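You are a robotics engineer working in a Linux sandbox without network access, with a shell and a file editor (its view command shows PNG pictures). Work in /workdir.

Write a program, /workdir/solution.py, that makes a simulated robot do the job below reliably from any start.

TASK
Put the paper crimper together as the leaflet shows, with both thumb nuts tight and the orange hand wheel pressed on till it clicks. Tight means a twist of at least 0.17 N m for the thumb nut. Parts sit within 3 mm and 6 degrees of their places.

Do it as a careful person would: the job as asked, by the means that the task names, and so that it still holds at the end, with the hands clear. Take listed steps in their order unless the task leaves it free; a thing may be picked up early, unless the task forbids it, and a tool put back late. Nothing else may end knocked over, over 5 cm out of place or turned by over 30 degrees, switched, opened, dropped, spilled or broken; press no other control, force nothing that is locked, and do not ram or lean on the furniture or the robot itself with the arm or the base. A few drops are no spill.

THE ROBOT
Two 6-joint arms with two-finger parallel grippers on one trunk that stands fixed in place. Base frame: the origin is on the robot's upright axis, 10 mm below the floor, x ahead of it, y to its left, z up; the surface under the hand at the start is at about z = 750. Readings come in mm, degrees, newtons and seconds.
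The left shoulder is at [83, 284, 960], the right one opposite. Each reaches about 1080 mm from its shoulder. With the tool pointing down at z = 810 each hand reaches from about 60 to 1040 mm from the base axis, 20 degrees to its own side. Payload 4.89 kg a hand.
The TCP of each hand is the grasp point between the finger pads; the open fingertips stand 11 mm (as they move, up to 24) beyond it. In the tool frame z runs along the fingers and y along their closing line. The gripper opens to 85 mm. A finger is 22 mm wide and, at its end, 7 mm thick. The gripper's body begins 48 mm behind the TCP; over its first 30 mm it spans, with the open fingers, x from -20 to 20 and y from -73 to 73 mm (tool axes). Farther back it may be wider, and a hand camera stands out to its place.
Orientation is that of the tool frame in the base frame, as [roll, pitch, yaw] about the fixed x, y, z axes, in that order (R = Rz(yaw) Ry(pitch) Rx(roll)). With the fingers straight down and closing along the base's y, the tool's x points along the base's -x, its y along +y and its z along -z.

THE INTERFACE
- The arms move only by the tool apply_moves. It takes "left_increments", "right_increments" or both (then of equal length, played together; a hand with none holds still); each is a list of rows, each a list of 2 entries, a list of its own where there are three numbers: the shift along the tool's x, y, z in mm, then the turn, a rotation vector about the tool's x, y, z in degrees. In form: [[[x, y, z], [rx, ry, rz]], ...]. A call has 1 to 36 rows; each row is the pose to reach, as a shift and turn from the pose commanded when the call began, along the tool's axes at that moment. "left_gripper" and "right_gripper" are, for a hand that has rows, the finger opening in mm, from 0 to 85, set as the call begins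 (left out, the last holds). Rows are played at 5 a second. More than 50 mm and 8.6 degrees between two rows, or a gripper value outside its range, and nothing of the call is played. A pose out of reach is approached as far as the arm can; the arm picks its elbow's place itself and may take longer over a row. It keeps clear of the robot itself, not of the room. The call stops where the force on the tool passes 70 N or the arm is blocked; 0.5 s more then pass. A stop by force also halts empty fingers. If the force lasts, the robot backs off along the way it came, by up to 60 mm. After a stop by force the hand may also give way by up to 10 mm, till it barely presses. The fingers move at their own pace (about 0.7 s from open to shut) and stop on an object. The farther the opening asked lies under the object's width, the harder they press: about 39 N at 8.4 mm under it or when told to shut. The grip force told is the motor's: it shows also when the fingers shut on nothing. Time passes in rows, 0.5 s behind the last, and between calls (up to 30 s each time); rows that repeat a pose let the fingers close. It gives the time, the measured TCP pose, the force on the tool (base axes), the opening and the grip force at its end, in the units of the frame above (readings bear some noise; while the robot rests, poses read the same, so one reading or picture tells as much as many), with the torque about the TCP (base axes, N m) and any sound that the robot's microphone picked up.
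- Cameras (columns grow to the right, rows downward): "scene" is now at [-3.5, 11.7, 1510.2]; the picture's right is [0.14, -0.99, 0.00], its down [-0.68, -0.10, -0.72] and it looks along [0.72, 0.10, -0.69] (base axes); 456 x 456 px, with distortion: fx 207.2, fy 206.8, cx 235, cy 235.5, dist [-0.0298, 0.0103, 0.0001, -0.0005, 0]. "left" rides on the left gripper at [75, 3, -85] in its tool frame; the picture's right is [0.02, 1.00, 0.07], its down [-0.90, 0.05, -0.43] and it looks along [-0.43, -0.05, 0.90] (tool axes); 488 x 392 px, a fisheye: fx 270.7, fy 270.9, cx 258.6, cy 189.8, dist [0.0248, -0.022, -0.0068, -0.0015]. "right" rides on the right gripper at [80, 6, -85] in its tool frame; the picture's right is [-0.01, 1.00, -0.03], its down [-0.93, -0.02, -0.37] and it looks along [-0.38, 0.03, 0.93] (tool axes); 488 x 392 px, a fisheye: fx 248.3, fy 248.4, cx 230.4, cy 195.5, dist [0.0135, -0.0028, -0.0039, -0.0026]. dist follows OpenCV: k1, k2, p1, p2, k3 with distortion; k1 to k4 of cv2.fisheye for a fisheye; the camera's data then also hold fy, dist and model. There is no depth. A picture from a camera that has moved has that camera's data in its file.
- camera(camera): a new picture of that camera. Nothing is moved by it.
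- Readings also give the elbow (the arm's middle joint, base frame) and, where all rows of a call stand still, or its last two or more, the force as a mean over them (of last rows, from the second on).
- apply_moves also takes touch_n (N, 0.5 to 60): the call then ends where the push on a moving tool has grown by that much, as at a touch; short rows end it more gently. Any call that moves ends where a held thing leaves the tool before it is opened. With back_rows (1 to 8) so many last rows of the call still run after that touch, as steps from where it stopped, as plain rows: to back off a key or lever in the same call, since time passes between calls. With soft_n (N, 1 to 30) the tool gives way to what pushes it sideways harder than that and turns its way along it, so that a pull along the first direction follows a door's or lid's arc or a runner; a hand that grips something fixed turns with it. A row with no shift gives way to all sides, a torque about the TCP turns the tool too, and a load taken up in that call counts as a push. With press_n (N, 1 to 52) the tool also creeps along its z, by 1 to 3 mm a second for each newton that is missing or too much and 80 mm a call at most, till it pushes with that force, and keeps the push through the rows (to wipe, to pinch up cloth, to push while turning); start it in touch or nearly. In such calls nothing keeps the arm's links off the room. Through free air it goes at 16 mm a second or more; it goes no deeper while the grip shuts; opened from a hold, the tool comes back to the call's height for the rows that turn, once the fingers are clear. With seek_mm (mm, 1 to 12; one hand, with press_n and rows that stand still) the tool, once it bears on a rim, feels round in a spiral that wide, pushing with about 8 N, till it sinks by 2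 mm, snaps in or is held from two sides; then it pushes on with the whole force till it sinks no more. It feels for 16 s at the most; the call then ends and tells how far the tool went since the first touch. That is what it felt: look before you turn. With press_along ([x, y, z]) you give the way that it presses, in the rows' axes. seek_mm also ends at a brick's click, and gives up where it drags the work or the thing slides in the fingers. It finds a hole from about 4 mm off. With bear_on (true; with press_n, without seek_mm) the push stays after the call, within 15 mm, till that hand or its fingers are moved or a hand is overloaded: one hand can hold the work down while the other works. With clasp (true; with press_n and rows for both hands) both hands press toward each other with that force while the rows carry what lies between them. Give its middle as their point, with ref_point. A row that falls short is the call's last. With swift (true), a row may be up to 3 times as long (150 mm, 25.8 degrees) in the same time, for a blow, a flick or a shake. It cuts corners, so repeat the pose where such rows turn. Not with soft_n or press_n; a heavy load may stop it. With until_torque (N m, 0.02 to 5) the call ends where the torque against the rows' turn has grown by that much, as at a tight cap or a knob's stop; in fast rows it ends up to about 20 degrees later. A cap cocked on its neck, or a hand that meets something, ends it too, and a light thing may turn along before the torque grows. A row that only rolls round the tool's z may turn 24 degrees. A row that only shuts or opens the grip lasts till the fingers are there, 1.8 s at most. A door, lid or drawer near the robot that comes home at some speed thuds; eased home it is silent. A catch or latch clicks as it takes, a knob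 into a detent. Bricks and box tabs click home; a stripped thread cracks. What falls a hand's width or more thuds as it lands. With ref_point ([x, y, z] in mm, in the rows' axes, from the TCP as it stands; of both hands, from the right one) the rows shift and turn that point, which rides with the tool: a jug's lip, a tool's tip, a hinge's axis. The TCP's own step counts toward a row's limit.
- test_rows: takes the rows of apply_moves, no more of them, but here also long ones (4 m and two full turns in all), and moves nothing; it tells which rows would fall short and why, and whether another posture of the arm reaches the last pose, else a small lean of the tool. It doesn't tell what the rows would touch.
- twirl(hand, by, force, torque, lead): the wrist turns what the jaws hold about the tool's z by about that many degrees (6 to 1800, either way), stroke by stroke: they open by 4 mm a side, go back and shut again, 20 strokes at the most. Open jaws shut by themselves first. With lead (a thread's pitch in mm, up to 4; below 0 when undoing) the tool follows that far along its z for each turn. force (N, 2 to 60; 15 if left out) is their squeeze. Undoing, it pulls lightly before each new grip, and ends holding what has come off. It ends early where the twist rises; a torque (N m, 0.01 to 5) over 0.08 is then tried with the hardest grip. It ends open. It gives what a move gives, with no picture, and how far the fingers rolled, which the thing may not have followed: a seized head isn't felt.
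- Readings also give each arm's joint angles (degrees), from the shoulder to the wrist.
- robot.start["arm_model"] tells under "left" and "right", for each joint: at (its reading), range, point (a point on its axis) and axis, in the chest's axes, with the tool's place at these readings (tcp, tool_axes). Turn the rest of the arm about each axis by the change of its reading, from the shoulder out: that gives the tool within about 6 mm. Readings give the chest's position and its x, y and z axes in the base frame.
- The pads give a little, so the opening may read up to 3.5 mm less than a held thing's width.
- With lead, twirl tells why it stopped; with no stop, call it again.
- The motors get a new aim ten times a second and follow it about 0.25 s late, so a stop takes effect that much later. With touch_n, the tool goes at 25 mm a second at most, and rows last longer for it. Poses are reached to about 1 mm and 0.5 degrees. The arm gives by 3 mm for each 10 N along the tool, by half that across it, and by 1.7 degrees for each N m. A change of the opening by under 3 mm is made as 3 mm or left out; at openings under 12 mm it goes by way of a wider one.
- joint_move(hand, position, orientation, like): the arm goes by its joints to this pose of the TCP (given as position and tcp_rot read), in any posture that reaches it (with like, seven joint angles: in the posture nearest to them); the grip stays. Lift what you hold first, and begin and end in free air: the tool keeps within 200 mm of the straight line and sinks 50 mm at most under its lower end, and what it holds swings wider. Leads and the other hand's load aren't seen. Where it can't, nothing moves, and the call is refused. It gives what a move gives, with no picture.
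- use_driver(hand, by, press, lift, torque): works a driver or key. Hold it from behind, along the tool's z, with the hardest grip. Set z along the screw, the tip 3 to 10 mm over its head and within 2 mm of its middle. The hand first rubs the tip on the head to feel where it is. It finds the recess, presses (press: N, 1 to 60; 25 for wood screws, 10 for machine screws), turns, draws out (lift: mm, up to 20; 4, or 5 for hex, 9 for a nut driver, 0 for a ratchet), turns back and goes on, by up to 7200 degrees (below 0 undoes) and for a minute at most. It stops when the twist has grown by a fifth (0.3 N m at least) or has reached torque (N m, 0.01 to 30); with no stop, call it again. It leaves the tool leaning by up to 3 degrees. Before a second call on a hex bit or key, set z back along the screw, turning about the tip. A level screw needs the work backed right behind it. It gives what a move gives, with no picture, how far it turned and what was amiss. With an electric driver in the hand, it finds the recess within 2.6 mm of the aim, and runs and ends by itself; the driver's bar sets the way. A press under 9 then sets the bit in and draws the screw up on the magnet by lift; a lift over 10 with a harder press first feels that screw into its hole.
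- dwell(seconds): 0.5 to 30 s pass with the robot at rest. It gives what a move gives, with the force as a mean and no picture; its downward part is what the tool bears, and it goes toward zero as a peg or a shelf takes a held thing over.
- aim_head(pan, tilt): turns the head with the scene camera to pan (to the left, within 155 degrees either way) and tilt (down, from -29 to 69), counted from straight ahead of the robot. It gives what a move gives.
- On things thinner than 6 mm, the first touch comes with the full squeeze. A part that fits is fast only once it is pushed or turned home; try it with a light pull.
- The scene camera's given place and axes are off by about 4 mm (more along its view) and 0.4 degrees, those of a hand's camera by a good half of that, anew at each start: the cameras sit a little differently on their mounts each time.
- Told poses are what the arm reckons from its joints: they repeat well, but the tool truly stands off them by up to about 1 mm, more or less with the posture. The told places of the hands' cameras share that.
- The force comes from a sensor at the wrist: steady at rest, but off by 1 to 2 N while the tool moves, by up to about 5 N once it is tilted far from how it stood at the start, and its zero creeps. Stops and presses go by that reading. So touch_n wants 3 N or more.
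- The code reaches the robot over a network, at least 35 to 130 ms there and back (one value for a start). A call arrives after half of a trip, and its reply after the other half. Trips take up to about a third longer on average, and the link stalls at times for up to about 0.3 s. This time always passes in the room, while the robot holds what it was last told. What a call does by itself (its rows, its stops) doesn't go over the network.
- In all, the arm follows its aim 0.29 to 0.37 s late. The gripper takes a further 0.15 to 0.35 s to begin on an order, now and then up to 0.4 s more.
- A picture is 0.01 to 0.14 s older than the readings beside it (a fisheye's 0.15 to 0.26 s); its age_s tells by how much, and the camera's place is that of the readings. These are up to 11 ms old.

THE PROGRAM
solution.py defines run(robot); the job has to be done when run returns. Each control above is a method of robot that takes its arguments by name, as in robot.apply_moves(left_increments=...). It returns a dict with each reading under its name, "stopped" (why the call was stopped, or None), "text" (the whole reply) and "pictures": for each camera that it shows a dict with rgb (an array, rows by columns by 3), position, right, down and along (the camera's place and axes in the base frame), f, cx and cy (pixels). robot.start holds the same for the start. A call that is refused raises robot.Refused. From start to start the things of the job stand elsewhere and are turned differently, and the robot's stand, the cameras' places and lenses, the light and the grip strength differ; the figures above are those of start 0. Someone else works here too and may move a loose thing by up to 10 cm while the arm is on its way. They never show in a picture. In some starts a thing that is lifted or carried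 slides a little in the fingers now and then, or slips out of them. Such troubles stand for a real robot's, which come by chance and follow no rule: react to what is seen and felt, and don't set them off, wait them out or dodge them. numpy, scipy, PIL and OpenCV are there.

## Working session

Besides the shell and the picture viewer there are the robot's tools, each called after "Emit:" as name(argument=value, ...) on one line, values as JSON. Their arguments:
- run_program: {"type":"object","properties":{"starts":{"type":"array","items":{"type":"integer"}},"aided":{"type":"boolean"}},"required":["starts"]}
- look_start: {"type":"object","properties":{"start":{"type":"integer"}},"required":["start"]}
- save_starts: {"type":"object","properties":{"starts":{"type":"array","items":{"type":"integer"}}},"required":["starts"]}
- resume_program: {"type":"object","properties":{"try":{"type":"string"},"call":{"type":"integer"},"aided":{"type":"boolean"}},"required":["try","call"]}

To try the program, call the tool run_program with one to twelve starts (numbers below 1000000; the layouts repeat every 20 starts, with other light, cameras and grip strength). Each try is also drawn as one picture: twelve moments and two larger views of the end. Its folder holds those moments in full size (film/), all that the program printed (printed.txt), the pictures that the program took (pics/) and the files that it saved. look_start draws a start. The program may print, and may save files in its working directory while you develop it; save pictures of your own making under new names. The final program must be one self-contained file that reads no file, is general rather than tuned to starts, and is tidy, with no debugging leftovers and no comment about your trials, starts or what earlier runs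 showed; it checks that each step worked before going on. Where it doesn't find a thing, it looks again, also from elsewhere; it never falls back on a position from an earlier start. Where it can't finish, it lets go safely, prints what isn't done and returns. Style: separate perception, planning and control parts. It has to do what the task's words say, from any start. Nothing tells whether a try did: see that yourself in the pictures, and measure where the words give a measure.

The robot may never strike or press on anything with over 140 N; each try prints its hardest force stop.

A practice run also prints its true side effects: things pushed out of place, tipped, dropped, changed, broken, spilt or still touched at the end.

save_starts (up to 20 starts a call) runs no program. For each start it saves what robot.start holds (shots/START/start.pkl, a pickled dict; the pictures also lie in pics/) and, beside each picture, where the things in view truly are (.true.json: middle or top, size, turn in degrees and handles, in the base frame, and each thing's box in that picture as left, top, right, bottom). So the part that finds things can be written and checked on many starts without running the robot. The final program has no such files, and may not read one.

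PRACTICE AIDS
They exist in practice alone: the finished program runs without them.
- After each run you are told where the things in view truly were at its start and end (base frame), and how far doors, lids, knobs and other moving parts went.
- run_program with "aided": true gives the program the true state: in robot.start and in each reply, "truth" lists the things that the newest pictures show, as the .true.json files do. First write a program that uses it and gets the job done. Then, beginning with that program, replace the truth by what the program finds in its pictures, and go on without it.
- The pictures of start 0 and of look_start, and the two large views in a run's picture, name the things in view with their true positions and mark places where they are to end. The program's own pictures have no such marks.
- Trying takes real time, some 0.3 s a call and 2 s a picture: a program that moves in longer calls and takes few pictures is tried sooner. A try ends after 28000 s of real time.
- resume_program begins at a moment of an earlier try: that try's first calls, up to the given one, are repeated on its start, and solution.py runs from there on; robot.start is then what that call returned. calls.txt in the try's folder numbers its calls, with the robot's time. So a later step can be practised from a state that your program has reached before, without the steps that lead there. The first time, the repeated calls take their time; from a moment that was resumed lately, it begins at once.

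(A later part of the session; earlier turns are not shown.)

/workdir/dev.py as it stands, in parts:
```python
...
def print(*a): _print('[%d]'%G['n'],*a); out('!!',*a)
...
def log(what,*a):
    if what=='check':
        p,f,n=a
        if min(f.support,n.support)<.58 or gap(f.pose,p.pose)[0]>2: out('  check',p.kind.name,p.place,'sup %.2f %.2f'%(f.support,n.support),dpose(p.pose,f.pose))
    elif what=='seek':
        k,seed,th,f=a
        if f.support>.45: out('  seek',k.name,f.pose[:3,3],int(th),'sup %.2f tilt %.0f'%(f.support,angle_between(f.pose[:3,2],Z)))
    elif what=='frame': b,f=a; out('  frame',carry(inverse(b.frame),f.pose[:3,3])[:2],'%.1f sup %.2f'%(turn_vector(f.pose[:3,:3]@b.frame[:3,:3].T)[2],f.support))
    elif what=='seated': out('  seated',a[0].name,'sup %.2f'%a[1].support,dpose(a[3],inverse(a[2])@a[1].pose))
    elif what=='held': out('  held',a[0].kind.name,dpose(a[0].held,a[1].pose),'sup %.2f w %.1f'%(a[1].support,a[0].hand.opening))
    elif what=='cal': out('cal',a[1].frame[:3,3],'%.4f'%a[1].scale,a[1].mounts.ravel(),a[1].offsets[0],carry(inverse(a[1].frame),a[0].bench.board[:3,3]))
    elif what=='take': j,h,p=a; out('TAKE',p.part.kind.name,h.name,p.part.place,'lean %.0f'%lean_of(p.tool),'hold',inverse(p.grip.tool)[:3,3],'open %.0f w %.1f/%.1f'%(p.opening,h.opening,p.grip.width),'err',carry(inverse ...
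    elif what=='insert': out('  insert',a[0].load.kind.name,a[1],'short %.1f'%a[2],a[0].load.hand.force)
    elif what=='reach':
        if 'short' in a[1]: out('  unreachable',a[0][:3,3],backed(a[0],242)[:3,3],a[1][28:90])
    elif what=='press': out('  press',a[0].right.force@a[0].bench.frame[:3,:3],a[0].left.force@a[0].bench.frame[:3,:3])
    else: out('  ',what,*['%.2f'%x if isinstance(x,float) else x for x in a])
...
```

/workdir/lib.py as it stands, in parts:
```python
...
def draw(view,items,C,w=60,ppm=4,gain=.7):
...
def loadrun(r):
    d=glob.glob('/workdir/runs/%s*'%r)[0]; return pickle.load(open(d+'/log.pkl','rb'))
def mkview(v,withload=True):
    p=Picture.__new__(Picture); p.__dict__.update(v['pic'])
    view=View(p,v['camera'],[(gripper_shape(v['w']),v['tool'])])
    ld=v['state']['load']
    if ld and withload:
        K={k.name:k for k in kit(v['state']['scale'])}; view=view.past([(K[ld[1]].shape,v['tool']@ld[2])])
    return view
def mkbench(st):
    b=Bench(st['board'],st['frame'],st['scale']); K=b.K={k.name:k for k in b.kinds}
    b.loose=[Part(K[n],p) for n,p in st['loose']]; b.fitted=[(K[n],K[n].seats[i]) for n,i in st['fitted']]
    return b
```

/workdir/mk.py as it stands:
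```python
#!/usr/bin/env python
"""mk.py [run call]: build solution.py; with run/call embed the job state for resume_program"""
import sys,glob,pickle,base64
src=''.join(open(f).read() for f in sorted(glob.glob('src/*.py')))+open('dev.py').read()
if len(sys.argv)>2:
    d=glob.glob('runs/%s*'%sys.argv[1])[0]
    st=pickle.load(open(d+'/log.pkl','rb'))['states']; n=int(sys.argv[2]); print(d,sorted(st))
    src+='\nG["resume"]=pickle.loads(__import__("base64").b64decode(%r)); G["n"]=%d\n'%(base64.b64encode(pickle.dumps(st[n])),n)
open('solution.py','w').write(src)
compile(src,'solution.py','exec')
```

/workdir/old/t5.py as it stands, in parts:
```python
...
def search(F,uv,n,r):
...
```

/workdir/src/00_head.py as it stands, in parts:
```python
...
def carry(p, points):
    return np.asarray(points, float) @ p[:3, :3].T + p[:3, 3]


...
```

```bash
cd /workdir && sed -i "s/    elif what=='reach':/    elif what=='reach':\n        G['n']+=1/" dev.py && python mk.py && cat > rep.sh <<'EOF'
#!/bin/bash
# short report of runs matching prefix
for d in runs/$1*; do echo "=== $d $(stat -c %y $d/dev.txt | cut -c12-19)"; grep -v "  seek\|  held\|  press\|ATTEMPT\|  check\|twirl\|unreachable\|first touch" $d/dev.txt | python3 -c "
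import sys,re
for l in sys.stdin:
    l=l.rstrip(); f=lambda p: float(re.search(p,l).group(1))
    if ' frame [' in l:
        v=[abs(float(x)) for x in re.findall(r'-?\d+\.\d*',l.split('frame')[1])]
        if max(v[:3])<1.3 and v[3]>.62: continue
    elif 'seated' in l:
        v=[abs(float(x)) for x in re.findall(r'-?\d+\.\d*',l.split('sup')[1])]
        if v[0]>.65 and max(v[1:4])<1.3 and max(v[4:])<2: continue
    elif 'stands' in l:
        a,b=map(float,l.split()[-2:])
        if a>.55 and a>.8*b: continue
    elif ' lies ' in l:
        if float(l.split()[2])>.6: continue
    elif 'TAKE' in l:
        if 'LAY' not in l and f(r'lean (\d+)')<5: continue
    elif 'insert' in l and '(0, 0)' in l:
        if f(r'short (\S+)')<(7 if 'nut' in l or 'wheel' in l else 1.55): continue
    print(l[:170])
"; done
EOF
chmod +x rep.sh
```

```text
(no output)
```

Emit:
run_program(starts=[1,2,3,4,5,6])

```text
start 1: the program ran to its end; ended at 1154 s after 539 calls; force stops 0; side effects: none; picture: runs/025_start1/film.png
truly, at the start (base frame, mm): brass bearing middle [408.0, -121.0, 756.0], turned -11.0 degrees; brass bearing middle [595.0, 17.0, 756.0], turned -147.0 degrees; white bearing middle [443.0, 209.0, 761.0], turned -28.0 degrees; white bearing middle [616.0, 124.0, 761.0], turned -11.0 degrees; black bearing middle [430.0, 253.0, 757.0], turned 174.0 degrees; black bearing middle [302.0, 4.0, 751.0], turned 127.0 degrees; long roller middle [521.0, 214.0, 765.0], turned -2.0 degrees; short roller middle [588.0, 219.0, 765.0], turned -2.0 degrees; crimper bridge middle [575.0, -209.0, 760.0], turned -109.0 degrees; feed plate middle [479.0, -181.0, 761.0], turned 80.0 degrees; hand wheel middle [374.0, -293.0, 759.0], turned 85.0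 degrees; thumb nut middle [417.0, -228.0, 756.0], turned 54.0 degrees; thumb nut middle [399.0, -13.0, 756.0], turned -173.0 degrees; crimper frame middle [496.0, 1.0, 797.0], turned -92.0 degrees; leaflet middle [771.0, -83.0, 871.0], turned -87.0 degrees; blue project board middle [471.0, 2.0, 752.0], turned -92.0 degrees
truly, at the end (base frame, mm): brass bearing middle [511.0, 58.0, 781.0], turned -93.0 degrees; white bearing middle [511.0, 58.0, 799.0], turned -93.0 degrees; white bearing middle [505.0, -57.0, 799.0], turned 87.0 degrees; black bearing middle [511.0, 58.0, 818.0], turned -93.0 degrees; black bearing middle [505.0, -57.0, 818.0], turned 87.0 degrees; long roller middle [507.0, -8.0, 787.0], turned -3.0 degrees; short roller middle [508.0, 1.0, 810.0], turned -3.0 degrees; crimper bridge middle [509.0, 1.0, 830.0], turned -93.0 degrees; feed plate middle [463.0, 3.0, 799.0], turned 86.0 degrees; hand wheel middle [503.0, -81.0, 787.0], turned 177.0 degrees; thumb nut middle [488.0, -56.0, 841.0], turned 144.0 degrees; thumb nut middle [528.0, 57.0, 841.0], turned -165.0 degrees; crimper frame middle [495.0, 1.0, 797.0], turned -93.0 degrees; blue project board middle [471.0, 2.0, 752.0], turned -92.0 degrees
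[300] black bearing: it is not where it was; trying again

start 2: the program ran to its end; ended at 1361 s after 564 calls; force stops 0; side effects: none; picture: runs/025_start2/film.png
truly, at the start (base frame, mm): brass bearing middle [531.0, 191.0, 755.0], turned -129.0 degrees; brass bearing middle [517.0, 106.0, 755.0], turned 82.0 degrees; white bearing middle [583.0, 103.0, 760.0], turned 71.0 degrees; white bearing middle [579.0, 139.0, 760.0], turned 84.0 degrees; black bearing middle [705.0, -131.0, 756.0], turned 100.0 degrees; black bearing middle [434.0, 114.0, 756.0], turned -123.0 degrees; long roller middle [621.0, 162.0, 763.0], turned 1.0 degrees; short roller middle [699.0, 181.0, 759.0], turned 151.0 degrees; crimper bridge middle [685.0, -286.0, 759.0], turned 85.0 degrees; feed plate middle [602.0, -244.0, 760.0], turned 127.0 degrees; hand wheel middle [502.0, -178.0, 758.0], turned -76.0 degrees; thumb nut middle [555.0, -154.0, 755.0], turned -57.0 degrees; thumb nut middle [448.0, -96.0, 755.0], turned 55.0 degrees; crimper frame middle [606.0, -48.0, 795.0], turned -89.0 degrees; blue project board middle [582.0, -48.0, 751.0], turned -89.0 degrees; leaflet middle [891.0, -97.0, 870.0], turned -90.0 degrees
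truly, at the end (base frame, mm): brass bearing middle [622.0, -107.0, 779.0], turned -91.0 degrees; brass bearing middle [623.0, 7.0, 779.0], turned 89.0 degrees; white bearing middle [621.0, -107.0, 797.0], turned 89.0 degrees; white bearing middle [623.0, 7.0, 797.0], turned 89.0 degrees; black bearing middle [622.0, -106.0, 816.0], turned 89.0 degrees; black bearing middle [623.0, 7.0, 816.0], turned -90.0 degrees; long roller middle [622.0, -58.0, 786.0], turned -1.0 degrees; short roller middle [622.0, -49.0, 808.0], turned -1.0 degrees; crimper bridge middle [622.0, -50.0, 828.0], turned 89.0 degrees; feed plate middle [578.0, -49.0, 797.0], turned -90.0 degrees; hand wheel middle [621.0, -130.0, 786.0], turned 179.0 degrees; thumb nut middle [604.0, -106.0, 839.0], turned 96.0 degrees; thumb nut middle [640.0, 7.0, 839.0], turned -79.0 degrees; crimper frame middle [609.0, -50.0, 795.0], turned -91.0 degrees; blue project board middle [582.0, -48.0, 751.0], turned -89.0 degrees
[64] feed plate: the fingers did not close on it squarely; trying again
[311] black bearing: it is not between the fingers; trying again
[316] black bearing: it is not where it was; trying again

start 3: the program ran to its end; ended at 1087 s after 513 calls; force stops 0; side effects: none; picture: runs/025_start3/film.png
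truly, at the start (base frame, mm): brass bearing middle [506.0, 146.0, 763.0], turned -69.0 degrees; brass bearing middle [406.0, -49.0, 763.0], turned 159.0 degrees; white bearing middle [669.0, 4.0, 768.0], turned -128.0 degrees; white bearing middle [465.0, -109.0, 768.0], turned 88.0 degrees; black bearing middle [647.0, -170.0, 764.0], turned -143.0 degrees; black bearing middle [389.0, 103.0, 760.0], turned 112.0 degrees; long roller middle [595.0, 104.0, 772.0], turned -3.0 degrees; short roller middle [663.0, 109.0, 768.0], turned -150.0 degrees; crimper bridge middle [618.0, -325.0, 766.0], turned -132.0 degrees; feed plate middle [549.0, -291.0, 769.0], turned -96.0 degrees; hand wheel middle [409.0, -201.0, 766.0], turned -172.0 degrees; thumb nut middle [472.0, -299.0, 763.0], turned -46.0 degrees; thumb nut middle [461.0, -376.0, 763.0], turned 4.0 degrees; crimper frame middle [568.0, -109.0, 805.0], turned -93.0 degrees; blue project board middle [543.0, -108.0, 759.0], turned -93.0 degrees; leaflet middle [854.0, -104.0, 878.0], turned -105.0 degrees
truly, at the end (base frame, mm): brass bearing middle [585.0, -51.0, 788.0], turned -93.0 degrees; white bearing middle [585.0, -51.0, 807.0], turned -93.0 degrees; white bearing middle [579.0, -167.0, 807.0], turned 87.0 degrees; black bearing middle [579.0, -166.0, 826.0], turned -93.0 degrees; black bearing middle [584.0, -52.0, 826.0], turned 87.0 degrees; long roller middle [581.0, -117.0, 795.0], turned -3.0 degrees; short roller middle [582.0, -109.0, 818.0], turned 177.0 degrees; crimper bridge middle [581.0, -108.0, 838.0], turned -93.0 degrees; feed plate middle [537.0, -107.0, 806.0], turned -93.0 degrees; hand wheel middle [578.0, -191.0, 795.0], turned -3.0 degrees; thumb nut middle [561.0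, -166.0, 849.0], turned -55.0 degrees; thumb nut middle [602.0, -52.0, 849.0], turned 11.0 degrees; crimper frame middle [568.0, -108.0, 805.0], turned -93.0 degrees; blue project board middle [543.0, -107.0, 759.0], turned -93.0 degrees

start 4: the program ran to its end; ended at 1385 s after 579 calls; force stops 0; side effects: none; picture: runs/025_start4/film.png
truly, at the start (base frame, mm): brass bearing middle [431.0, 303.0, 765.0], turned -114.0 degrees; brass bearing middle [357.0, 94.0, 765.0], turned 103.0 degrees; white bearing middle [611.0, 48.0, 770.0], turned 9.0 degrees; white bearing middle [596.0, -7.0, 770.0], turned 13.0 degrees; black bearing middle [621.0, -79.0, 766.0], turned 3.0 degrees; black bearing middle [348.0, 6.0, 766.0], turned -7.0 degrees; long roller middle [522.0, 223.0, 774.0], turned 2.0 degrees; short roller middle [586.0, 227.0, 770.0], turned 145.0 degrees; crimper bridge middle [586.0, -198.0, 769.0], turned -92.0 degrees; feed plate middle [508.0, -171.0, 771.0], turned -91.0 degrees; hand wheel middle [438.0, -277.0, 768.0], turned -110.0 degrees; thumb nut middle [470.0, -114.0, 765.0], turned 114.0 degrees; thumb nut middle [375.0, -208.0, 765.0], turned -159.0 degrees; leaflet middle [777.0, -14.0, 880.0], turned -88.0 degrees
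truly, at the end (base frame, mm): brass bearing middle [520.0, 66.0, 790.0], turned 95.0 degrees; white bearing middle [519.0, 66.0, 808.0], turned 95.0 degrees; white bearing middle [529.0, -49.0, 808.0], turned -85.0 degrees; black bearing middle [519.0, 65.0, 827.0], turned -85.0 degrees; black bearing middle [529.0, -49.0, 827.0], turned -85.0 degrees; long roller middle [525.0, 1.0, 796.0], turned 5.0 degrees; short roller middle [524.0, 9.0, 819.0], turned -175.0 degrees; crimper bridge middle [523.0, 8.0, 839.0], turned -85.0 degrees; feed plate middle [479.0, 5.0, 808.0], turned -84.0 degrees; hand wheel middle [531.0, -72.0, 796.0], turned -175.0 degrees; thumb nut middle [511.0, -50.0, 850.0], turned -111.0 degrees; thumb nut middle [536.0, 67.0, 850.0], turned 61.0 degrees; crimper frame middle [510.0, 8.0, 806.0], turned -85.0 degrees; blue project board middle [488.0, 9.0, 761.0], turned -88.0 degrees
[125] brass bearing: the left hand was stopped: stopped in row 6 (left hand): the held thing left the tool; the commanded pose is now the measured one; trying again
[311] black bearing: it is not between the fingers; trying again
[317] black bearing: it is not where it was; trying again

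start 5: the program ran to its end; ended at 1357 s after 608 calls; force stops 0; side effects: none; picture: runs/025_start5/film.png
truly, at the start (base frame, mm): brass bearing middle [471.0, 263.0, 764.0], turned 20.0 degrees; brass bearing middle [389.0, 261.0, 764.0], turned -122.0 degrees; white bearing middle [466.0, 12.0, 769.0], turned -160.0 degrees; white bearing middle [439.0, 219.0, 769.0], turned -92.0 degrees; black bearing middle [438.0, -146.0, 765.0], turned -3.0 degrees; black bearing middle [484.0, 203.0, 765.0], turned -119.0 degrees; long roller middle [551.0, 210.0, 768.0], turned -1.0 degrees; short roller middle [638.0, 212.0, 772.0], turned 178.0 degrees; crimper bridge middle [620.0, -249.0, 768.0], turned -90.0 degrees; feed plate middle [528.0, -201.0, 769.0], turned -95.0 degrees; hand wheel middle [378.0, -20.0, 767.0], turned 155.0 degrees; thumb nut middle [522.0, -114.0, 764.0], turned 63.0 degrees; thumb nut middle [637.0, -104.0, 764.0], turned -110.0 degrees; crimper frame middle [544.0, -13.0, 806.0], turned -92.0 degrees; blue project board middle [518.0, -13.0, 759.0], turned -92.0 degrees; leaflet middle [831.0, -39.0, 877.0], turned -86.0 degrees
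truly, at the end (base frame, mm): brass bearing middle [561.0, 39.0, 789.0], turned -92.0 degrees; white bearing middle [556.0, -80.0, 808.0], turned 87.0 degrees; white bearing middle [561.0, 39.0, 808.0], turned -93.0 degrees; black bearing middle [556.0, -80.0, 828.0], turned -93.0 degrees; black bearing middle [561.0, 39.0, 828.0], turned -93.0 degrees; long roller middle [558.0, -29.0, 796.0], turned -3.0 degrees; short roller middle [559.0, -20.0, 820.0], turned 177.0 degrees; crimper bridge middle [558.0, -22.0, 840.0], turned -93.0 degrees; feed plate middle [513.0, -19.0, 808.0], turned -93.0 degrees; hand wheel middle [555.0, -105.0, 796.0], turned -3.0 degrees; thumb nut middle [538.0, -79.0, 851.0], turned -46.0 degrees; thumb nut middle [579.0, 38.0, 851.0], turned -98.0 degrees; crimper frame middle [545.0, -20.0, 806.0], turned -93.0 degrees; blue project board middle [518.0, -13.0, 759.0], turned -92.0 degrees
[328] short roller: it does not go into its seat; trying again

start 6: the program ran to its end; ended at 1081 s after 516 calls; force stops 0; side effects: none; picture: runs/025_start6/film.png
truly, at the start (base frame, mm): brass bearing middle [479.0, 2.0, 756.0], turned -119.0 degrees; brass bearing middle [481.0, -74.0, 756.0], turned -53.0 degrees; white bearing middle [557.0, 56.0, 761.0], turned -54.0 degrees; white bearing middle [462.0, 137.0, 761.0], turned 40.0 degrees; black bearing middle [515.0, -105.0, 757.0], turned 65.0 degrees; black bearing middle [577.0, 155.0, 757.0], turned 73.0 degrees; long roller middle [645.0, 97.0, 765.0], turned -4.0 degrees; short roller middle [728.0, 76.0, 760.0], turned 50.0 degrees; crimper bridge middle [666.0, -345.0, 760.0], turned 77.0 degrees; feed plate middle [580.0, -327.0,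 761.0], turned -89.0 degrees; hand wheel middle [501.0, -181.0, 759.0], turned 72.0 degrees; thumb nut middle [576.0, -220.0, 756.0], turned 19.0 degrees; thumb nut middle [686.0, -225.0, 756.0], turned -39.0 degrees; crimper frame middle [610.0, -123.0, 799.0], turned -94.0 degrees; blue project board middle [584.0, -121.0, 751.0], turned -94.0 degrees; leaflet middle [890.0, -136.0, 870.0], turned -99.0 degrees
truly, at the end (base frame, mm): brass bearing middle [631.0, -64.0, 782.0], turned -95.0 degrees; white bearing middle [631.0, -64.0, 801.0], turned -95.0 degrees; white bearing middle [621.0, -184.0, 801.0], turned 85.0 degrees; black bearing middle [631.0, -64.0, 821.0], turned 85.0 degrees; black bearing middle [621.0, -184.0, 821.0], turned 85.0 degrees; long roller middle [625.0, -133.0, 788.0], turned -5.0 degrees; short roller middle [626.0, -124.0, 812.0], turned -5.0 degrees; crimper bridge middle [626.0, -123.0, 833.0], turned 85.0 degrees; feed plate middle [579.0, -120.0, 800.0], turned -95.0 degrees; hand wheel middle [619.0, -209.0, 788.0], turned -5.0 degrees; thumb nut middle [603.0, -182.0, 844.0], turned -123.0 degrees; thumb nut middle [649.0, -66.0, 844.0], turned -154.0 degrees; crimper frame middle [612.0, -123.0, 799.0], turned -95.0 degrees; blue project board middle [584.0, -121.0, 751.0], turned -94.0 degrees
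[413] thumb nut: it is not between the fingers; trying again
[419] thumb nut: it is not where it was; trying again
```

```bash
cd /workdir; ./rep.sh 025
```

```text
=== runs/025_start1 09:57:12
[50] cal [509.3   0.9 749.2] 0.9592 [ 0.9  2.5  1.7  0.2 -0.1 -0.1 -0.1  0.8  0.5 -0.  -0.1  0. ] [ 0.   0.1 -0. ] [  0.1 -38.5  -0. ]
[250]    stands 0.58 0.77
=== runs/025_start2 10:06:24
[50] cal [619.9 -47.5 748. ] 0.9449 [-0.1  1.5  1.5  0.1  0.1 -0.1 -0.4 -0.8  0.9 -0.1 -0.1 -0. ] [-0.1 -0.1 -0. ] [  0.3 -38.   -0. ]
[64] !! feed plate: the fingers did not close on it squarely; trying again
[82] TAKE feed plate right [ 602.4 -244.2  758.8] lean 9 hold [ 0.   0.  21.6] open 46 w 32.0/32.1 err [ 0.4 -0.2 -0. ]
[201] TAKE white bearing left [583.3 103.3 759.3] lean 0 hold [ 0.   0.  16.4] open 42 w 28.4/28.3 err [-0.9 -0.4  0. ] LAY
[281]    lies 0.60 0.60 0.19
[286]    stands 0.60 0.78
=== runs/025_start3 09:58:30
[50] cal [ 581.2 -109.1  756.7] 0.9621 [ 0.9  1.1 -3.4  0.1  0.2 -0.1  0.6  0.5 -5.5 -0.1  0.3 -0.2] [ 0.  -0.1 -0. ] [ -0.1 -38.7  -0. ]
=== runs/025_start4 10:07:42
[50] cal [525.9  10.7 759. ] 0.9546 [ 2.   0.7 -1.6  0.   0.2 -0.3  0.4 -2.2 -1.7  0.2  0.3  0.1] [0.4 0.1 0.5] [  0.2 -38.3  -0. ]
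[75]   insert feed plate (0, 0) short 4.4 [-0.7 -0.6  2.6]
[76]   insert feed plate [-0.6 -0.2 -0.8] short -0.8 [ 0.  -0.2  1.5]
[125]    apply_moves 232.9 ['stopped in row 6 (left hand): the held thing left the tool; the commanded pose is now the measured one']
[125] !! brass bearing: the left hand was stopped: stopped in row 6 (left hand): the held thing left the tool; the commanded pose is now the measured one; trying again
[227]   insert white bearing (0, 0) short 37.0 [-0.4  0.2  3.2]
[228]   insert white bearing [ 0.8  0.9 -0.1] short -0.1 [0.2 0.6 0.6]
=== runs/025_start5 10:09:02
[50] cal [558.4 -13.2 756.8] 0.9917 [ 1.8  0.7 -0.2  0.  -0.1  0.  -2.5  1.3  3.3  0.1  0.  -0. ] [0.2 0.1 0.5] [  0.2 -39.7  -0. ]
[149]    lies 0.58 0.10 0.09
[164]   insert long roller (0, 0) short 4.4 [ 0.5 -0.7  2.7]
[165]   insert long roller [0.9 0.2 0.7] short 0.7 [-1.7 -2.7  6.6]
[172]   frame [1.5 0. ] 0.4 sup 0.69
[186] TAKE white bearing left [466.3  12.3 768.7] lean 15 hold [-0.   0.  16.3] open 44 w 29.7/29.8 err [-0.1  0.6 -0.1] LAY
[217]   insert white bearing (0, 0) short 37.0 [ 2.8 -0.8  2.3]
[218]   insert white bearing [0.4 1.1 2.1] short 2.2 [ 0.7 -0.3  0.8]
[229]   insert white bearing (1, 0) short 2.2 [2.7 0.  2.8]
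[230]   insert white bearing [ 1.9  4.9 -1.5] short -1.4 [1.3 6.8 8.2]
[237]   frame [1.9 0.3] -2.7 sup 0.67
=== runs/025_start6 09:59:48
[50] cal [ 624.5 -123.9  749.3] 0.9977 [-0.5  2.5 -1.7  0.   0.1  0.1 -0.5  2.4  0.1  0.   0.2  0.1] [ 0.1 -0.2 -0.1] [ -0.1 -39.9  -0. ]
[243] TAKE short roller left [728.8  76.9 760.8] lean 15 hold [-20.    0.   18.8] open 32 w 22.9/23.1 err [ 0.7  0.3 -0.2]Traceback (most recent call last):
  File "<string>", line 19, in <module>
    if f(r'short (\S+)')<(7 if 'nut' in l or 'wheel' in l else 1.55): continue
       ~^^^^^^^^^^^^^^^^
  File "<string>", line 4, in <lambda>
    l=l.rstrip(); f=lambda p: float(re.search(p,l).group(1))
                              ~~~~~^^^^^^^^^^^^^^^^^^^^^^^^^
ValueError: could not convert string to float: 'roller'
Traceback (most recent call last):
  File "<string>", line 19, in <module>
    if f(r'short (\S+)')<(7 if 'nut' in l or 'wheel' in l else 1.55): continue
       ~^^^^^^^^^^^^^^^^
  File "<string>", line 4, in <lambda>
    l=l.rstrip(); f=lambda p: float(re.search(p,l).group(1))
                              ~~~~~^^^^^^^^^^^^^^^^^^^^^^^^^
ValueError: could not convert string to float: 'roller'
Traceback (most recent call last):
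  File "<string>", line 19, in <module>
    if f(r'short (\S+)')<(7 if 'nut' in l or 'wheel' in l else 1.55): continue
       ~^^^^^^^^^^^^^^^^
  File "<string>", line 4, in <lambda>
    l=l.rstrip(); f=lambda p: float(re.search(p,l).group(1))
                              ~~~~~^^^^^^^^^^^^^^^^^^^^^^^^^
ValueError: could not convert string to float: 'roller'
Traceback (most recent call last):
  File "<string>", line 19, in <module>
    if f(r'short (\S+)')<(7 if 'nut' in l or 'wheel' in l else 1.55): continue
       ~^^^^^^^^^^^^^^^^
  File "<string>", line 4, in <lambda>
    l=l.rstrip(); f=lambda p: float(re.search(p,l).group(1))
                              ~~~~~^^^^^^^^^^^^^^^^^^^^^^^^^
ValueError: could not convert string to float: 'roller'
Traceback (most recent call last):
  File "<string>", line 19, in <module>
    if f(r'short (\S+)')<(7 if 'nut' in l or 'wheel' in l else 1.55): continue
       ~^^^^^^^^^^^^^^^^
  File "<string>", line 4, in <lambda>
    l=l.rstrip(); f=lambda p: float(re.search(p,l).group(1))
                              ~~~~~^^^^^^^^^^^^^^^^^^^^^^^^^
ValueError: could not convert string to float: 'roller'
Traceback (most recent call last):
  File "<string>", line 19, in <module>
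    if f(r'short (\S+)')<(7 if 'nut' in l or 'wheel' in l else 1.55): continue
       ~^^^^^^^^^^^^^^^^
  File "<string>", line 4, in <lambda>
    l=l.rstrip(); f=lambda p: float(re.search(p,l).group(1))
                              ~~~~~^^^^^^^^^^^^^^^^^^^^^^^^^
ValueError: could not convert string to float: 'roller'
```

```bash
cd /workdir; cp -r src src_025; sed -i 's/short (\\S+)/short (-?[0-9.]+)/; s/<(7 if .nut. in l or .wheel. in l else 1.55)/<(7 if '"'nut'"' in l or '"'wheel'"' in l else 1.65)/; s/a>.55 and a>.8\*b/a>.5 and a>.75*b/; s/\[2\])>.6:/[2])>.56:/; s/l\[:170\]/re.sub(r"  +"," ",l)[:150]/; s/grep -v "  seek/grep -v " cal \\|  seek/' rep.sh; sed -i 's/re.sub(r"  +"," ",l)/re.sub(r'"'  +',' '"',l)/' rep.sh; ./rep.sh 025
```

```text
=== runs/025_start1 09:57:12
[300] !! black bearing: it is not where it was; trying again
[323] TAKE black bearing left [296. 12. 746.8] lean 30 hold [-4. 0. 24.9] open 43 w 28.8/28.8 err [-0.3 0.1 0.5] LAY
[436] twist [0.0, 0.0, 0.09, 0.06, 0.01, -0.04, -0.04, 0.11, 0.16, 0.15, 0.24, 0.23, 0.3, 0.23, 0.36, 0.33] 22.40 9.70
[444] frame [ 0.7 -1. ] -1.7 sup 0.74
[486] twist [0.0, 0.0, 0.07, 0.18, 0.22, 0.25, 0.25, 0.33, 0.25, 0.34] 22.40 11.40
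[513] TAKE hand wheel right [ 373.6 -292.5 758.8] lean 25 hold [ 0. 0. 19.1] open 54 w 40.0/40.3 err [-0.3 -0.4 -0.3]
[528] apply_moves 1126.5 ['heard: snap']
[538] seated hand wheel sup 0.92 [ 1.3 -0.6 -0.2] [-0. 0.4 0.2]
=== runs/025_start2 10:06:24
[64] !! feed plate: the fingers did not close on it squarely; trying again
[82] TAKE feed plate right [ 602.4 -244.2 758.8] lean 9 hold [ 0. 0. 21.6] open 46 w 32.0/32.1 err [ 0.4 -0.2 -0. ]
[201] TAKE white bearing left [583.3 103.3 759.3] lean 0 hold [ 0. 0. 16.4] open 42 w 28.4/28.3 err [-0.9 -0.4 0. ] LAY
[311] lies 0.21 0.10 0.02
[311] !! black bearing: it is not between the fingers; trying again
[316] !! black bearing: it is not where it was; trying again
[342] insert black bearing (0, 0) short 13.0 [3. 0.1 0.6]
[343] insert black bearing [3.2 2.3 0.1] short 0.1 [-0.5 -0.6 1.5]
[350] frame [2.8 1.3] -0.5 sup 0.67
[459] twist [0.0, 0.0, 0.25, 0.22, 0.06, 0.13, 0.38, 0.37] 23.60 13.20
[515] twist [0.0, 0.0, 0.21, 0.18, 0.21, 0.23, 0.23, 0.3, 0.32, 0.11, 0.25, 0.35, 0.31, 0.27, 0.18, 0.41] 21.60 13.90
[523] frame [-1.6 1.2] 0.3 sup 0.86
[535] TAKE hand wheel right [ 502.8 -177.4 757.4] lean 25 hold [ 0. 0. 20.7] open 54 w 39.2/39.7 err [ 0.1 -0. 0.5]
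[553] apply_moves 1332.6 ['heard: snap']
[563] seated hand wheel sup 0.95 [1.3 0. 0.1] [-0. 0.3 0.2]
=== runs/025_start3 09:58:30
[305] TAKE black bearing left [387.9 103.4 759.9] lean 30 hold [ 0. 0. 25.5] open 32 w 18.5/18.3 err [0.1 0.1 0. ]
[338] stands 0.61 0.85
[361] frame [-0. 0.5] -0.0 sup 0.61
[404] twist [0.0, 0.0, 0.13, 0.04, 0.22, 0.21, 0.24, 0.13, 0.34, 0.3, 0.27, 0.39] 24.00 13.70
[458] twist [0.0, 0.0, 0.11, 0.17, 0.1, 0.28, 0.28, 0.25, 0.25, 0.18, 0.07, 0.24, 0.26, 0.36, 0.37] 22.50 10.90
[477] TAKE hand wheel right [ 409. -200.9 766.3] lean 25 hold [ 0. 0. 19.1] open 54 w 40.0/40.4 err [-0.4 -0.3 0.3]
[494] insert hand wheel (0, 0) short 10.3 [ 2.7 -9.2 1.6]
[495] insert hand wheel [-0.6 0.4 -0.9] short -0.6 [ 1.8 -8.5 1.3]
[502] apply_moves 1061.5 ['heard: snap']
[512] seated hand wheel sup 0.88 [ 1.6 0.2 -0. ] [-0. -0.8 -0.1]
=== runs/025_start4 10:07:42
[75] insert feed plate (0, 0) short 4.4 [-0.7 -0.6 2.6]
[76] insert feed plate [-0.6 -0.2 -0.8] short -0.8 [ 0. -0.2 1.5]
[125] apply_moves 232.9 ['stopped in row 6 (left hand): the held thing left the tool; the commanded pose is now the measured one']
[125] !! brass bearing: the left hand was stopped: stopped in row 6 (left hand): the held thing left the tool; the commanded pose is now the measured 
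[227] insert white bearing (0, 0) short 37.0 [-0.4 0.2 3.2]
[228] insert white bearing [ 0.8 0.9 -0.1] short -0.1 [0.2 0.6 0.6]
[292] insert short roller (0, 0) short 3.1 [0.5 0. 3.2]
[293] insert short roller [ 2.7 2.2 -1.1] short -1.1 [-2.4 -5. 8.8]
[300] frame [2.9 2.1] 1.4 sup 0.71
[311] lies 0.22 0.38 0.07
[311] !! black bearing: it is not between the fingers; trying again
[317] !! black bearing: it is not where it was; trying again
[361] TAKE black bearing right [595.3 -24.5 768.4] lean 1 hold [ 0. 0. 16.4] open 43 w 28.8/28.6 err [-0.3 -0.4 -0. ] LAY
[394] insert black bearing (0, 0) short 3.7 [-1. -0.7 4.2]
[395] insert black bearing [ 0.3 -4.4 0.2] short 0.2 [-3.2 -6.7 8.5]
[402] frame [ 0.2 -3.7] 0.8 sup 0.77
[475] twist [0.0, 0.0, 0.14, 0.14, 0.15, 0.22, 0.16, 0.28, 0.3, 0.39, 0.39] 22.00 13.60
[526] twist [0.0, 0.0, 0.2, 0.25, 0.23, 0.28, 0.28, 0.36, 0.31, 0.3, 0.44] 22.00 12.10
[545] TAKE hand wheel right [ 438.8 -277.6 768.5] lean 25 hold [ 0. 0. 19.2] open 54 w 39.6/40.1 err [-0.2 -0.2 0.2]
[562] insert hand wheel (0, 0) short 9.9 [-3.6 -4.5 -0.6]
[563] insert hand wheel [-2. 0.3 -1.2] short -1.9 [-2.5 -2.9 -0.8]
[568] apply_moves 1357.5 ['heard: snap']
[578] frame [-1.7 -1.2] 1.1 sup 0.75
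=== runs/025_start5 10:09:02
[164] insert long roller (0, 0) short 4.4 [ 0.5 -0.7 2.7]
[165] insert long roller [0.9 0.2 0.7] short 0.7 [-1.7 -2.7 6.6]
[172] frame [1.5 0. ] 0.4 sup 0.69
[186] TAKE white bearing left [466.3 12.3 768.7] lean 15 hold [-0. 0. 16.3] open 44 w 29.7/29.8 err [-0.1 0.6 -0.1] LAY
[217] insert white bearing (0, 0) short 37.0 [ 2.8 -0.8 2.3]
[218] insert white bearing [0.4 1.1 2.1] short 2.2 [ 0.7 -0.3 0.8]
[229] insert white bearing (1, 0) short 2.2 [2.7 0. 2.8]
[230] insert white bearing [ 1.9 4.9 -1.5] short -1.4 [1.3 6.8 8.2]
[237] frame [1.9 0.3] -2.7 sup 0.67
[290] insert short roller (0, 0) short 6.7 [ 0. -0.8 2.8]
[291] insert short roller [1. 0.2 3.9] short 3.9 [0.1 3.1 7. ]
[298] insert short roller (1, 0) short 9.3 [ 0.9 -1.2 2. ]
[299] insert short roller [-0.1 0.3 3.7] short 3.8 [ 0.6 -1.3 0.9]
[308] insert short roller (-1, 0) short 4.2 [ 0.2 -0.5 2.9]
[309] insert short roller [ 1.5 -0.1 2.3] short 2.3 [0.5 1.4 6.5]
[318] insert short roller (0, 1) short 8.3 [ 2.9 -0.1 2.2]
[319] insert short roller [5.7 1.2 3.3] short 3.3 [ 3. -1.4 5.4]
[326] insert short roller (0, -1) short 7.7 [ 0.6 -0.6 3.3]
[327] insert short roller [ 0.2 -1.1 7. ] short 7.0 [ 5.6 -3.8 6.7]
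[328] !! short roller: it does not go into its seat; trying again
[350] stands 0.23 0.43
[355] frame [3.6 0.1] 2.5 sup 0.74
[507] twist [0.0, 0.0, 0.15, 0.23, 0.28, 0.13, 0.34, 0.21, 0.35] 23.20 13.30
[557] twist [0.0, 0.0, 0.13, 0.15, 0.21, 0.15, 0.21, 0.32, 0.27, 0.35, 0.43] 24.40 13.20
[565] frame [-1.2 1.1] -1.4 sup 0.76
[576] TAKE hand wheel right [378.2 -19.5 766.7] lean 25 hold [-0. 0. 18.9] open 56 w 41.2/41.7 err [-0.2 -0.1 0.4]
[597] apply_moves 1330.2 ['heard: snap']
=== runs/025_start6 09:59:48
[243] TAKE short roller left [728.8 76.9 760.8] lean 15 hold [-20. 0. 18.8] open 32 w 22.9/23.1 err [ 0.7 0.3 -0.2]
[314] insert black bearing (0, 0) short 15.5 [0.6 0.5 2.2]
[315] insert black bearing [ 0.2 -0.1 0.2] short 0.2 [0.2 0.4 0.3]
[396] twist [0.0, 0.0, 0.17, 0.06, 0.1, 0.04, 0.19, 0.37, 0.24, 0.56] 23.10 15.80
[413] lies 0.22 0.07 0.01
[413] !! thumb nut: it is not between the fingers; trying again
[419] !! thumb nut: it is not where it was; trying again
[464] twist [0.0, 0.0, -0.04, 0.03, 0.16, 0.18, 0.03, 0.08, 0.0, 0.49, 0.13, 0.1, 0.42] 24.70 10.20
[472] frame [-1.7 1.7] 0.0 sup 0.85
[483] TAKE hand wheel right [ 501.1 -180.3 759.2] lean 25 hold [ 0. 0. 18.9] open 56 w 42.1/41.9 err [-0.6 -0.3 -0. ]
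[505] apply_moves 1055.3 ['heard: snap']
[515] seated hand wheel sup 0.79 [1.5 0.1 0. ] [-0. -0.3 -0. ]
```

```bash
cd /workdir && cut -c1-130 runs/025_start5/dev.txt | awk -F'[][]' '($2>=150 && $2<=375)' | grep -v "lies\|ATTEMPT\|check\|seek" | sed 's/  */ /g'
```

```text
[151] TAKE long roller left [552.3 218.5 770. ] lean 1 hold [ 0. 0. 16.8] open 37 w 22.7/23.0 err [-0.4 0.4 -0.2] 
[154] held long roller [-0.9 0.6 0. ] [-0. 0.1 0. ] sup 0.59 w 22.4
[154] stands 0.61 0.72
[157] held long roller [-0.3 0.1 -0. ] [ 0. 0. -0.1] sup 0.65 w 22.4
[164] insert long roller (0, 0) short 4.4 [ 0.5 -0.7 2.7]
[165] apply_moves 307.1 ['the left tool went since the first touch: [0.4, -1.0, -3.9]']
[165] insert long roller [0.9 0.2 0.7] short 0.7 [-1.7 -2.7 6.6]
[172] frame [1.5 0. ] 0.4 sup 0.69
[172] seated long roller sup 0.68 [-0.6 -0. -0.2] [ 0. -0.7 0.1]
[186] TAKE white bearing left [466.3 12.3 768.7] lean 15 hold [-0. 0. 16.3] open 44 w 29.7/29.8 err [-0.1 0.6 -0.1] LAY
[204] TAKE white bearing left [440.2 220. 768.7] lean 0 hold [ 0. 0. 21.] open 33 w 18.8/18.8 err [ 0.1 0.4 -0.2] 
[207] held white bearing [-1.3 0.4 3.9] [ 0. 0.5 -0. ] sup 0.76 w 18.8
[207] stands 0.71 0.79
[210] held white bearing [-0.1 0.4 -0. ] [ 0. -0.1 -0. ] sup 0.81 w 18.8
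[217] insert white bearing (0, 0) short 37.0 [ 2.8 -0.8 2.3]
[218] apply_moves 392.3 ['the left tool went since the first touch: [1.2, 0.1, -34.6]', 'stopped in row 2 (left hand): it sank 
[218] insert white bearing [0.4 1.1 2.1] short 2.2 [ 0.7 -0.3 0.8]
[220] held white bearing [ 0.3 0.1 -0. ] [ 0. 0. -0.1] sup 0.81 w 18.8
[229] insert white bearing (1, 0) short 2.2 [2.7 0. 2.8]
[230] apply_moves 427.1 ['the left tool went since the first touch: [4.2, -2.2, -3.6]']
[230] insert white bearing [ 1.9 4.9 -1.5] short -1.4 [1.3 6.8 8.2]
[237] frame [1.9 0.3] -2.7 sup 0.67
[237] seated white bearing sup 0.75 [0.7 0.6 0.1] [ 0.3 -0.2 1. ]
[248] TAKE white bearing left [399.2 108.3 768.7] lean 0 hold [ 0. 0. 21.] open 33 w 18.8/18.8 err [-0.2 0.4 0.5] 
[251] held white bearing [-0.6 0.4 -0. ] [0. 0.1 0.1] sup 0.77 w 18.8
[251] stands 0.69 0.71
[254] held white bearing [-0.1 0.1 0. ] [0. 0. 0.] sup 0.79 w 18.8
[259] insert white bearing (0, 0) short -0.4 [ 0.3 -0.6 2.6]
[266] frame [ 0.1 -0.1] -0.2 sup 0.69
[266] seated white bearing sup 0.76 [ 0. 0.1 -0.1] [0.1 0.4 0.7]
[277] TAKE short roller left [638.7 212.8 774.1] lean 1 hold [ 0. 0. 16.8] open 37 w 22.4/23.0 err [0.9 0.1 0. ] 
[280] held short roller [ 2. 0.3 -3.2] [-0. 3. 0.] sup 0.65 w 22.4
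[280] stands 0.61 0.69
[283] held short roller [0. 0.1 0. ] [-0. -0.1 -0.1] sup 0.61 w 22.4
[290] insert short roller (0, 0) short 6.7 [ 0. -0.8 2.8]
[291] apply_moves 538.5 ['the left tool went since the first touch: [0.0, -1.7, -2.7]']
[291] insert short roller [1. 0.2 3.9] short 3.9 [0.1 3.1 7. ]
[293] held short roller [-0.9 -0.1 1. ] [-0. 0.9 -0.1] sup 0.66 w 22.4
[298] insert short roller (1, 0) short 9.3 [ 0.9 -1.2 2. ]
[299] apply_moves 554.1 ['the left tool went since the first touch: [0.4, -1.4, -5.5]', 'stopped in row 2 (left hand): it sank 
[299] insert short roller [-0.1 0.3 3.7] short 3.8 [ 0.6 -1.3 0.9]
[301] held short roller [ 0.1 -0. 0. ] [-0. 0.2 -0.1] sup 0.63 w 22.4
[308] insert short roller (-1, 0) short 4.2 [ 0.2 -0.5 2.9]
[309] apply_moves 581.8 ['the left tool went since the first touch: [0.2, -1.3, -1.4]']
[309] insert short roller [ 1.5 -0.1 2.3] short 2.3 [0.5 1.4 6.5]
[311] held short roller [-1.3 0.3 0.7] [0. 1.7 0.1] sup 0.68 w 22.4
[318] insert short roller (0, 1) short 8.3 [ 2.9 -0.1 2.2]
[319] apply_moves 609.2 ['the left tool went since the first touch: [0.0, -5.3, -4.8]']
[319] insert short roller [5.7 1.2 3.3] short 3.3 [ 3. -1.4 5.4]
[321] held short roller [ 0.8 0. -0. ] [-0. 0. -0.] sup 0.66 w 22.4
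[326] insert short roller (0, -1) short 7.7 [ 0.6 -0.6 3.3]
[327] apply_moves 634.0 ['the left tool went since the first touch: [-0.3, -0.3, -0.7]']
[327] insert short roller [ 0.2 -1.1 7. ] short 7.0 [ 5.6 -3.8 6.7]
[328] !! short roller: it does not go into its seat; trying again
[347] TAKE short roller left [397.4 120.3 768.2] lean 0 hold [ 0. 0. 16.8] open 37 w 22.7/23.0 err [ 0. -0.1 -0.5] 
[350] held short roller [-0.6 0.8 0. ] [ 0. 0.2 -0.1] sup 0.63 w 22.7
[350] stands 0.23 0.43
[355] frame [3.6 0.1] 2.5 sup 0.74
[358] held short roller [0.4 0.1 0. ] [0. 0.2 0.1] sup 0.66 w 22.4
[361] held short roller [-0. -0.6 0. ] [-0. 0.1 -0.1] sup 0.66 w 22.4
[366] insert short roller (0, 0) short -0.5 [ 0. -0.6 2.3]
[373] frame [-0.3 -0.1] 0.1 sup 0.68
[373] seated short roller sup 0.68 [ 0.1 0. -0. ] [ 0. -0.3 0.1]
```

```bash
cd /workdir && cat > t42.py <<'EOF'
from lib import *
D=loadrun(sys.argv[1]); ims=[]
for v in D['views']:
    if v['n'] in map(int,sys.argv[2:]):
        b=mkbench(v['state']); view=mkview(v,False); ld=v['state']['load']
        ims.append(draw(view,[(b.K[ld[1]].shape,v['tool']@ld[2])],carry(v['tool'],(15,0,18)),(70,135),5))
cv2.imwrite('o.png',np.hstack(ims)[...,::-1])
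EOF
python t42.py 025_start5 280 350 207 251
```

```text
(no output)
```

View /workdir/o.png

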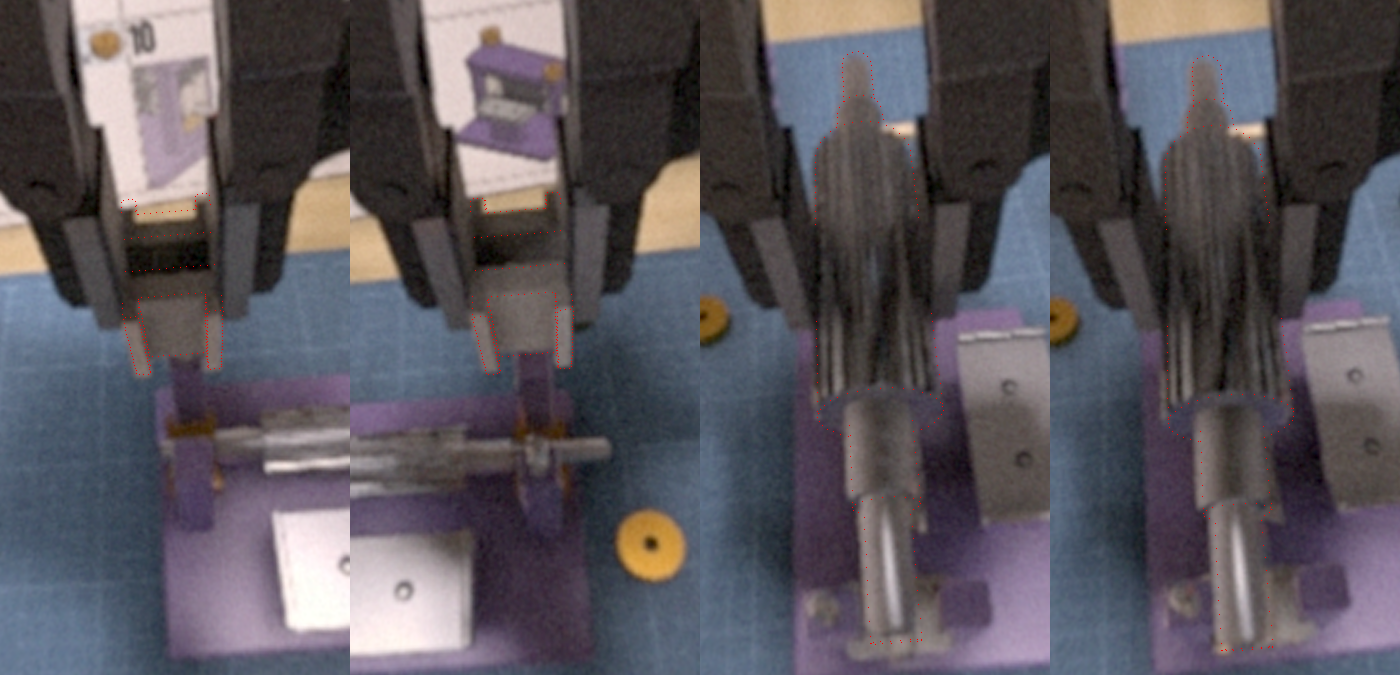

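```bash
cd /workdir && cat > seg.sh <<'EOF'
#!/bin/bash
cut -c1-${4:-140} runs/$1/dev.txt | awk -F'[][]' "(\$2>=$2 && \$2<=$3)" | sed 's/  */ /g'
EOF
chmod +x seg.sh; ./seg.sh 025_start2 50 100 | grep "plate\|lies"; echo; ./seg.sh 025_start4 120 175; echo;  ./seg.sh 025_start4 311 395 | grep -v "frame\|lies\|stands"; cat > t43.py <<'EOF'
from lib import *
D=loadrun(sys.argv[1]); ims=[]; name=sys.argv[2]; W=int(sys.argv[3])
for v in D['views']:
    if v['n'] in map(int,sys.argv[4:]):
        b=mkbench(v['state']); view=mkview(v,False)
        if ',' in name: C=np.array(eval(name),float)
        else: C=[p for p in b.loose if p.kind.name==name][0].place
        ims.append(draw(view,[p.body for p in b.loose if np.linalg.norm(p.place-C)<W],C,W,350/W))
cv2.imwrite('o.png',np.hstack(ims)[...,::-1])
EOF
python -c "
from lib import *
print([v['n'] for v in loadrun('025_start2')['views']][18:28])"
```

```text
[50] seek feed plate [ 601.8 -244.1 759.6] 0 sup 0.76 tilt 1
[50] ATTEMPT feed plate t 98.8 cpu 17
[60] lies 0.76 0.72 0.26
[62] TAKE feed plate right [ 602. -243.7 759.6] lean 1 hold [ 0. 0. 21.6] open 46 w 0.0/32.1 err [-0.7 0.7 -2.8] 
[64] !! feed plate: the fingers did not close on it squarely; trying again
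[64] ATTEMPT feed plate t 132.2 cpu 23
[80] lies 0.80 0.30 0.18
[82] TAKE feed plate right [ 602.4 -244.2 758.8] lean 9 hold [ 0. 0. 21.6] open 46 w 32.0/32.1 err [ 0.4 -0.2 -0. ] 
[85] held feed plate [-0.8 0.7 -0. ] [ 0. 0. -0.1] sup 0.79 w 32.0
[88] held feed plate [ 0.2 -0. 0. ] [ 0. 0. -0.1] sup 0.78 w 32.0
[93] insert feed plate (0, 0) short -0.2 [-0.4 0.1 2.8]
[100] seated feed plate sup 0.83 [ 0.4 0.5 -0.3] [0.3 0. 0.1]

[122] lies 0.86 0.77 0.07
[124] TAKE brass bearing left [431.3 303.3 765.7] lean 0 hold [ 0. 0. 21.] open 32 w 18.0/18.1 err [ 0.1 -0.4 -0.2] 
[125] apply_moves 232.9 ['stopped in row 6 (left hand): the held thing left the tool; the commanded pose is now the measured one']
[125] !! brass bearing: the left hand was stopped: stopped in row 6 (left hand): the held thing left the tool; the commanded pose is now the
[125] ATTEMPT brass bearing t 232.9 cpu 24
[140] frame [0.2 0.2] -0.2 sup 0.72
[140] seek brass bearing [433.4 301.4 766.3] 0 sup 0.79 tilt 1
[149] lies 0.86 0.57 0.04
[151] TAKE brass bearing left [433.6 301.5 765.7] lean 0 hold [ 0. 0. 21.] open 32 w 18.0/18.1 err [-0.1 -0. -0.8] 
[154] held brass bearing [-0.7 -0.1 0. ] [-0. 0. -0.] sup 0.74 w 18.0
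[154] stands 0.73 0.74
[157] held brass bearing [0.1 0.3 0. ] [-0. -0. 0.] sup 0.77 w 18.0
[162] insert brass bearing (0, 0) short -0.2 [0.3 0.2 3.2]
[169] frame [-0.1 -0.1] 0.1 sup 0.74
[169] seated brass bearing sup 0.86 [ 0.3 -0.4 -0.3] [0.3 0.5 0.2]
[169] ATTEMPT long roller t 310.1 cpu 27
[174] check long roller [523.4 230.4 774.5] sup 0.70 0.69 [-1.2 0.6 1.9] [ 0.7 0. -1.6]

[311] !! black bearing: it is not between the fingers; trying again
[311] ATTEMPT black bearing t 564.4 cpu 35
[312] unreachable [611.2 -78.3 792.2] [ 611.2 -78.3 1034.2] row 5, 6, 7 (row 5: joint 6 at its end (1 is at the shoulder)
[317] check black bearing [621.2 -78.3 766.6] sup 0.28 0.34 [ 2.1 2.4 -7.6] [-3.6 1.3 -1.6]
[317] seek black bearing [595.9 -24.4 767. ] 0 sup 0.80 tilt 0
[317] !! black bearing: it is not where it was; trying again
[317] ATTEMPT black bearing t 571.9 cpu 37
[329] TAKE black bearing right [348. 6.4 766.6] lean 0 hold [ 0. 0. 25.5] open 32 w 18.0/18.1 err [-0. 0.3 0.2] 
[332] held black bearing [-1.2 -0.1 -0. ] [ 0. -0.1 -0. ] sup 0.77 w 18.0
[335] held black bearing [ 0.2 -0.1 0. ] [ 0. 0.1 -0. ] sup 0.73 w 18.0
[342] insert black bearing (0, 0) short -0.0 [-1. -0.4 4.2]
[349] seated black bearing sup 0.79 [-0.1 0.4 0.2] [-0.4 0. 0.3]
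[349] ATTEMPT black bearing t 622.4 cpu 38
[361] TAKE black bearing right [595.3 -24.5 768.4] lean 1 hold [ 0. 0. 16.4] open 43 w 28.8/28.6 err [-0.3 -0.4 -0. ] LAY
[367] ATTEMPT black bearing t 652.4 cpu 41
[379] TAKE black bearing right [372.6 -93.7 766.6] lean 0 hold [ 0. 0. 25.5] open 32 w 18.0/18.1 err [ 0.3 0.1 -0.1] 
[382] held black bearing [-0.7 -0.3 0. ] [-0. 0.1 -0. ] sup 0.77 w 18.0
[385] held black bearing [ 0.5 -0.3 0. ] [-0. 0. -0.] sup 0.71 w 18.0
[394] insert black bearing (0, 0) short 3.7 [-1. -0.7 4.2]
[395] apply_moves 711.4 ['the right tool went since the first touch: [-4.6, -0.6, -3.6]']
[395] insert black bearing [ 0.3 -4.4 0.2] short 0.2 [-3.2 -6.7 8.5]
[54, 56, 60, 68, 70, 74, 76, 80, 85, 88]
```

```bash
cd /workdir && python t43.py 025_start2 "feed plate" 100 54 60 68 80
```

```text
(no output)
```

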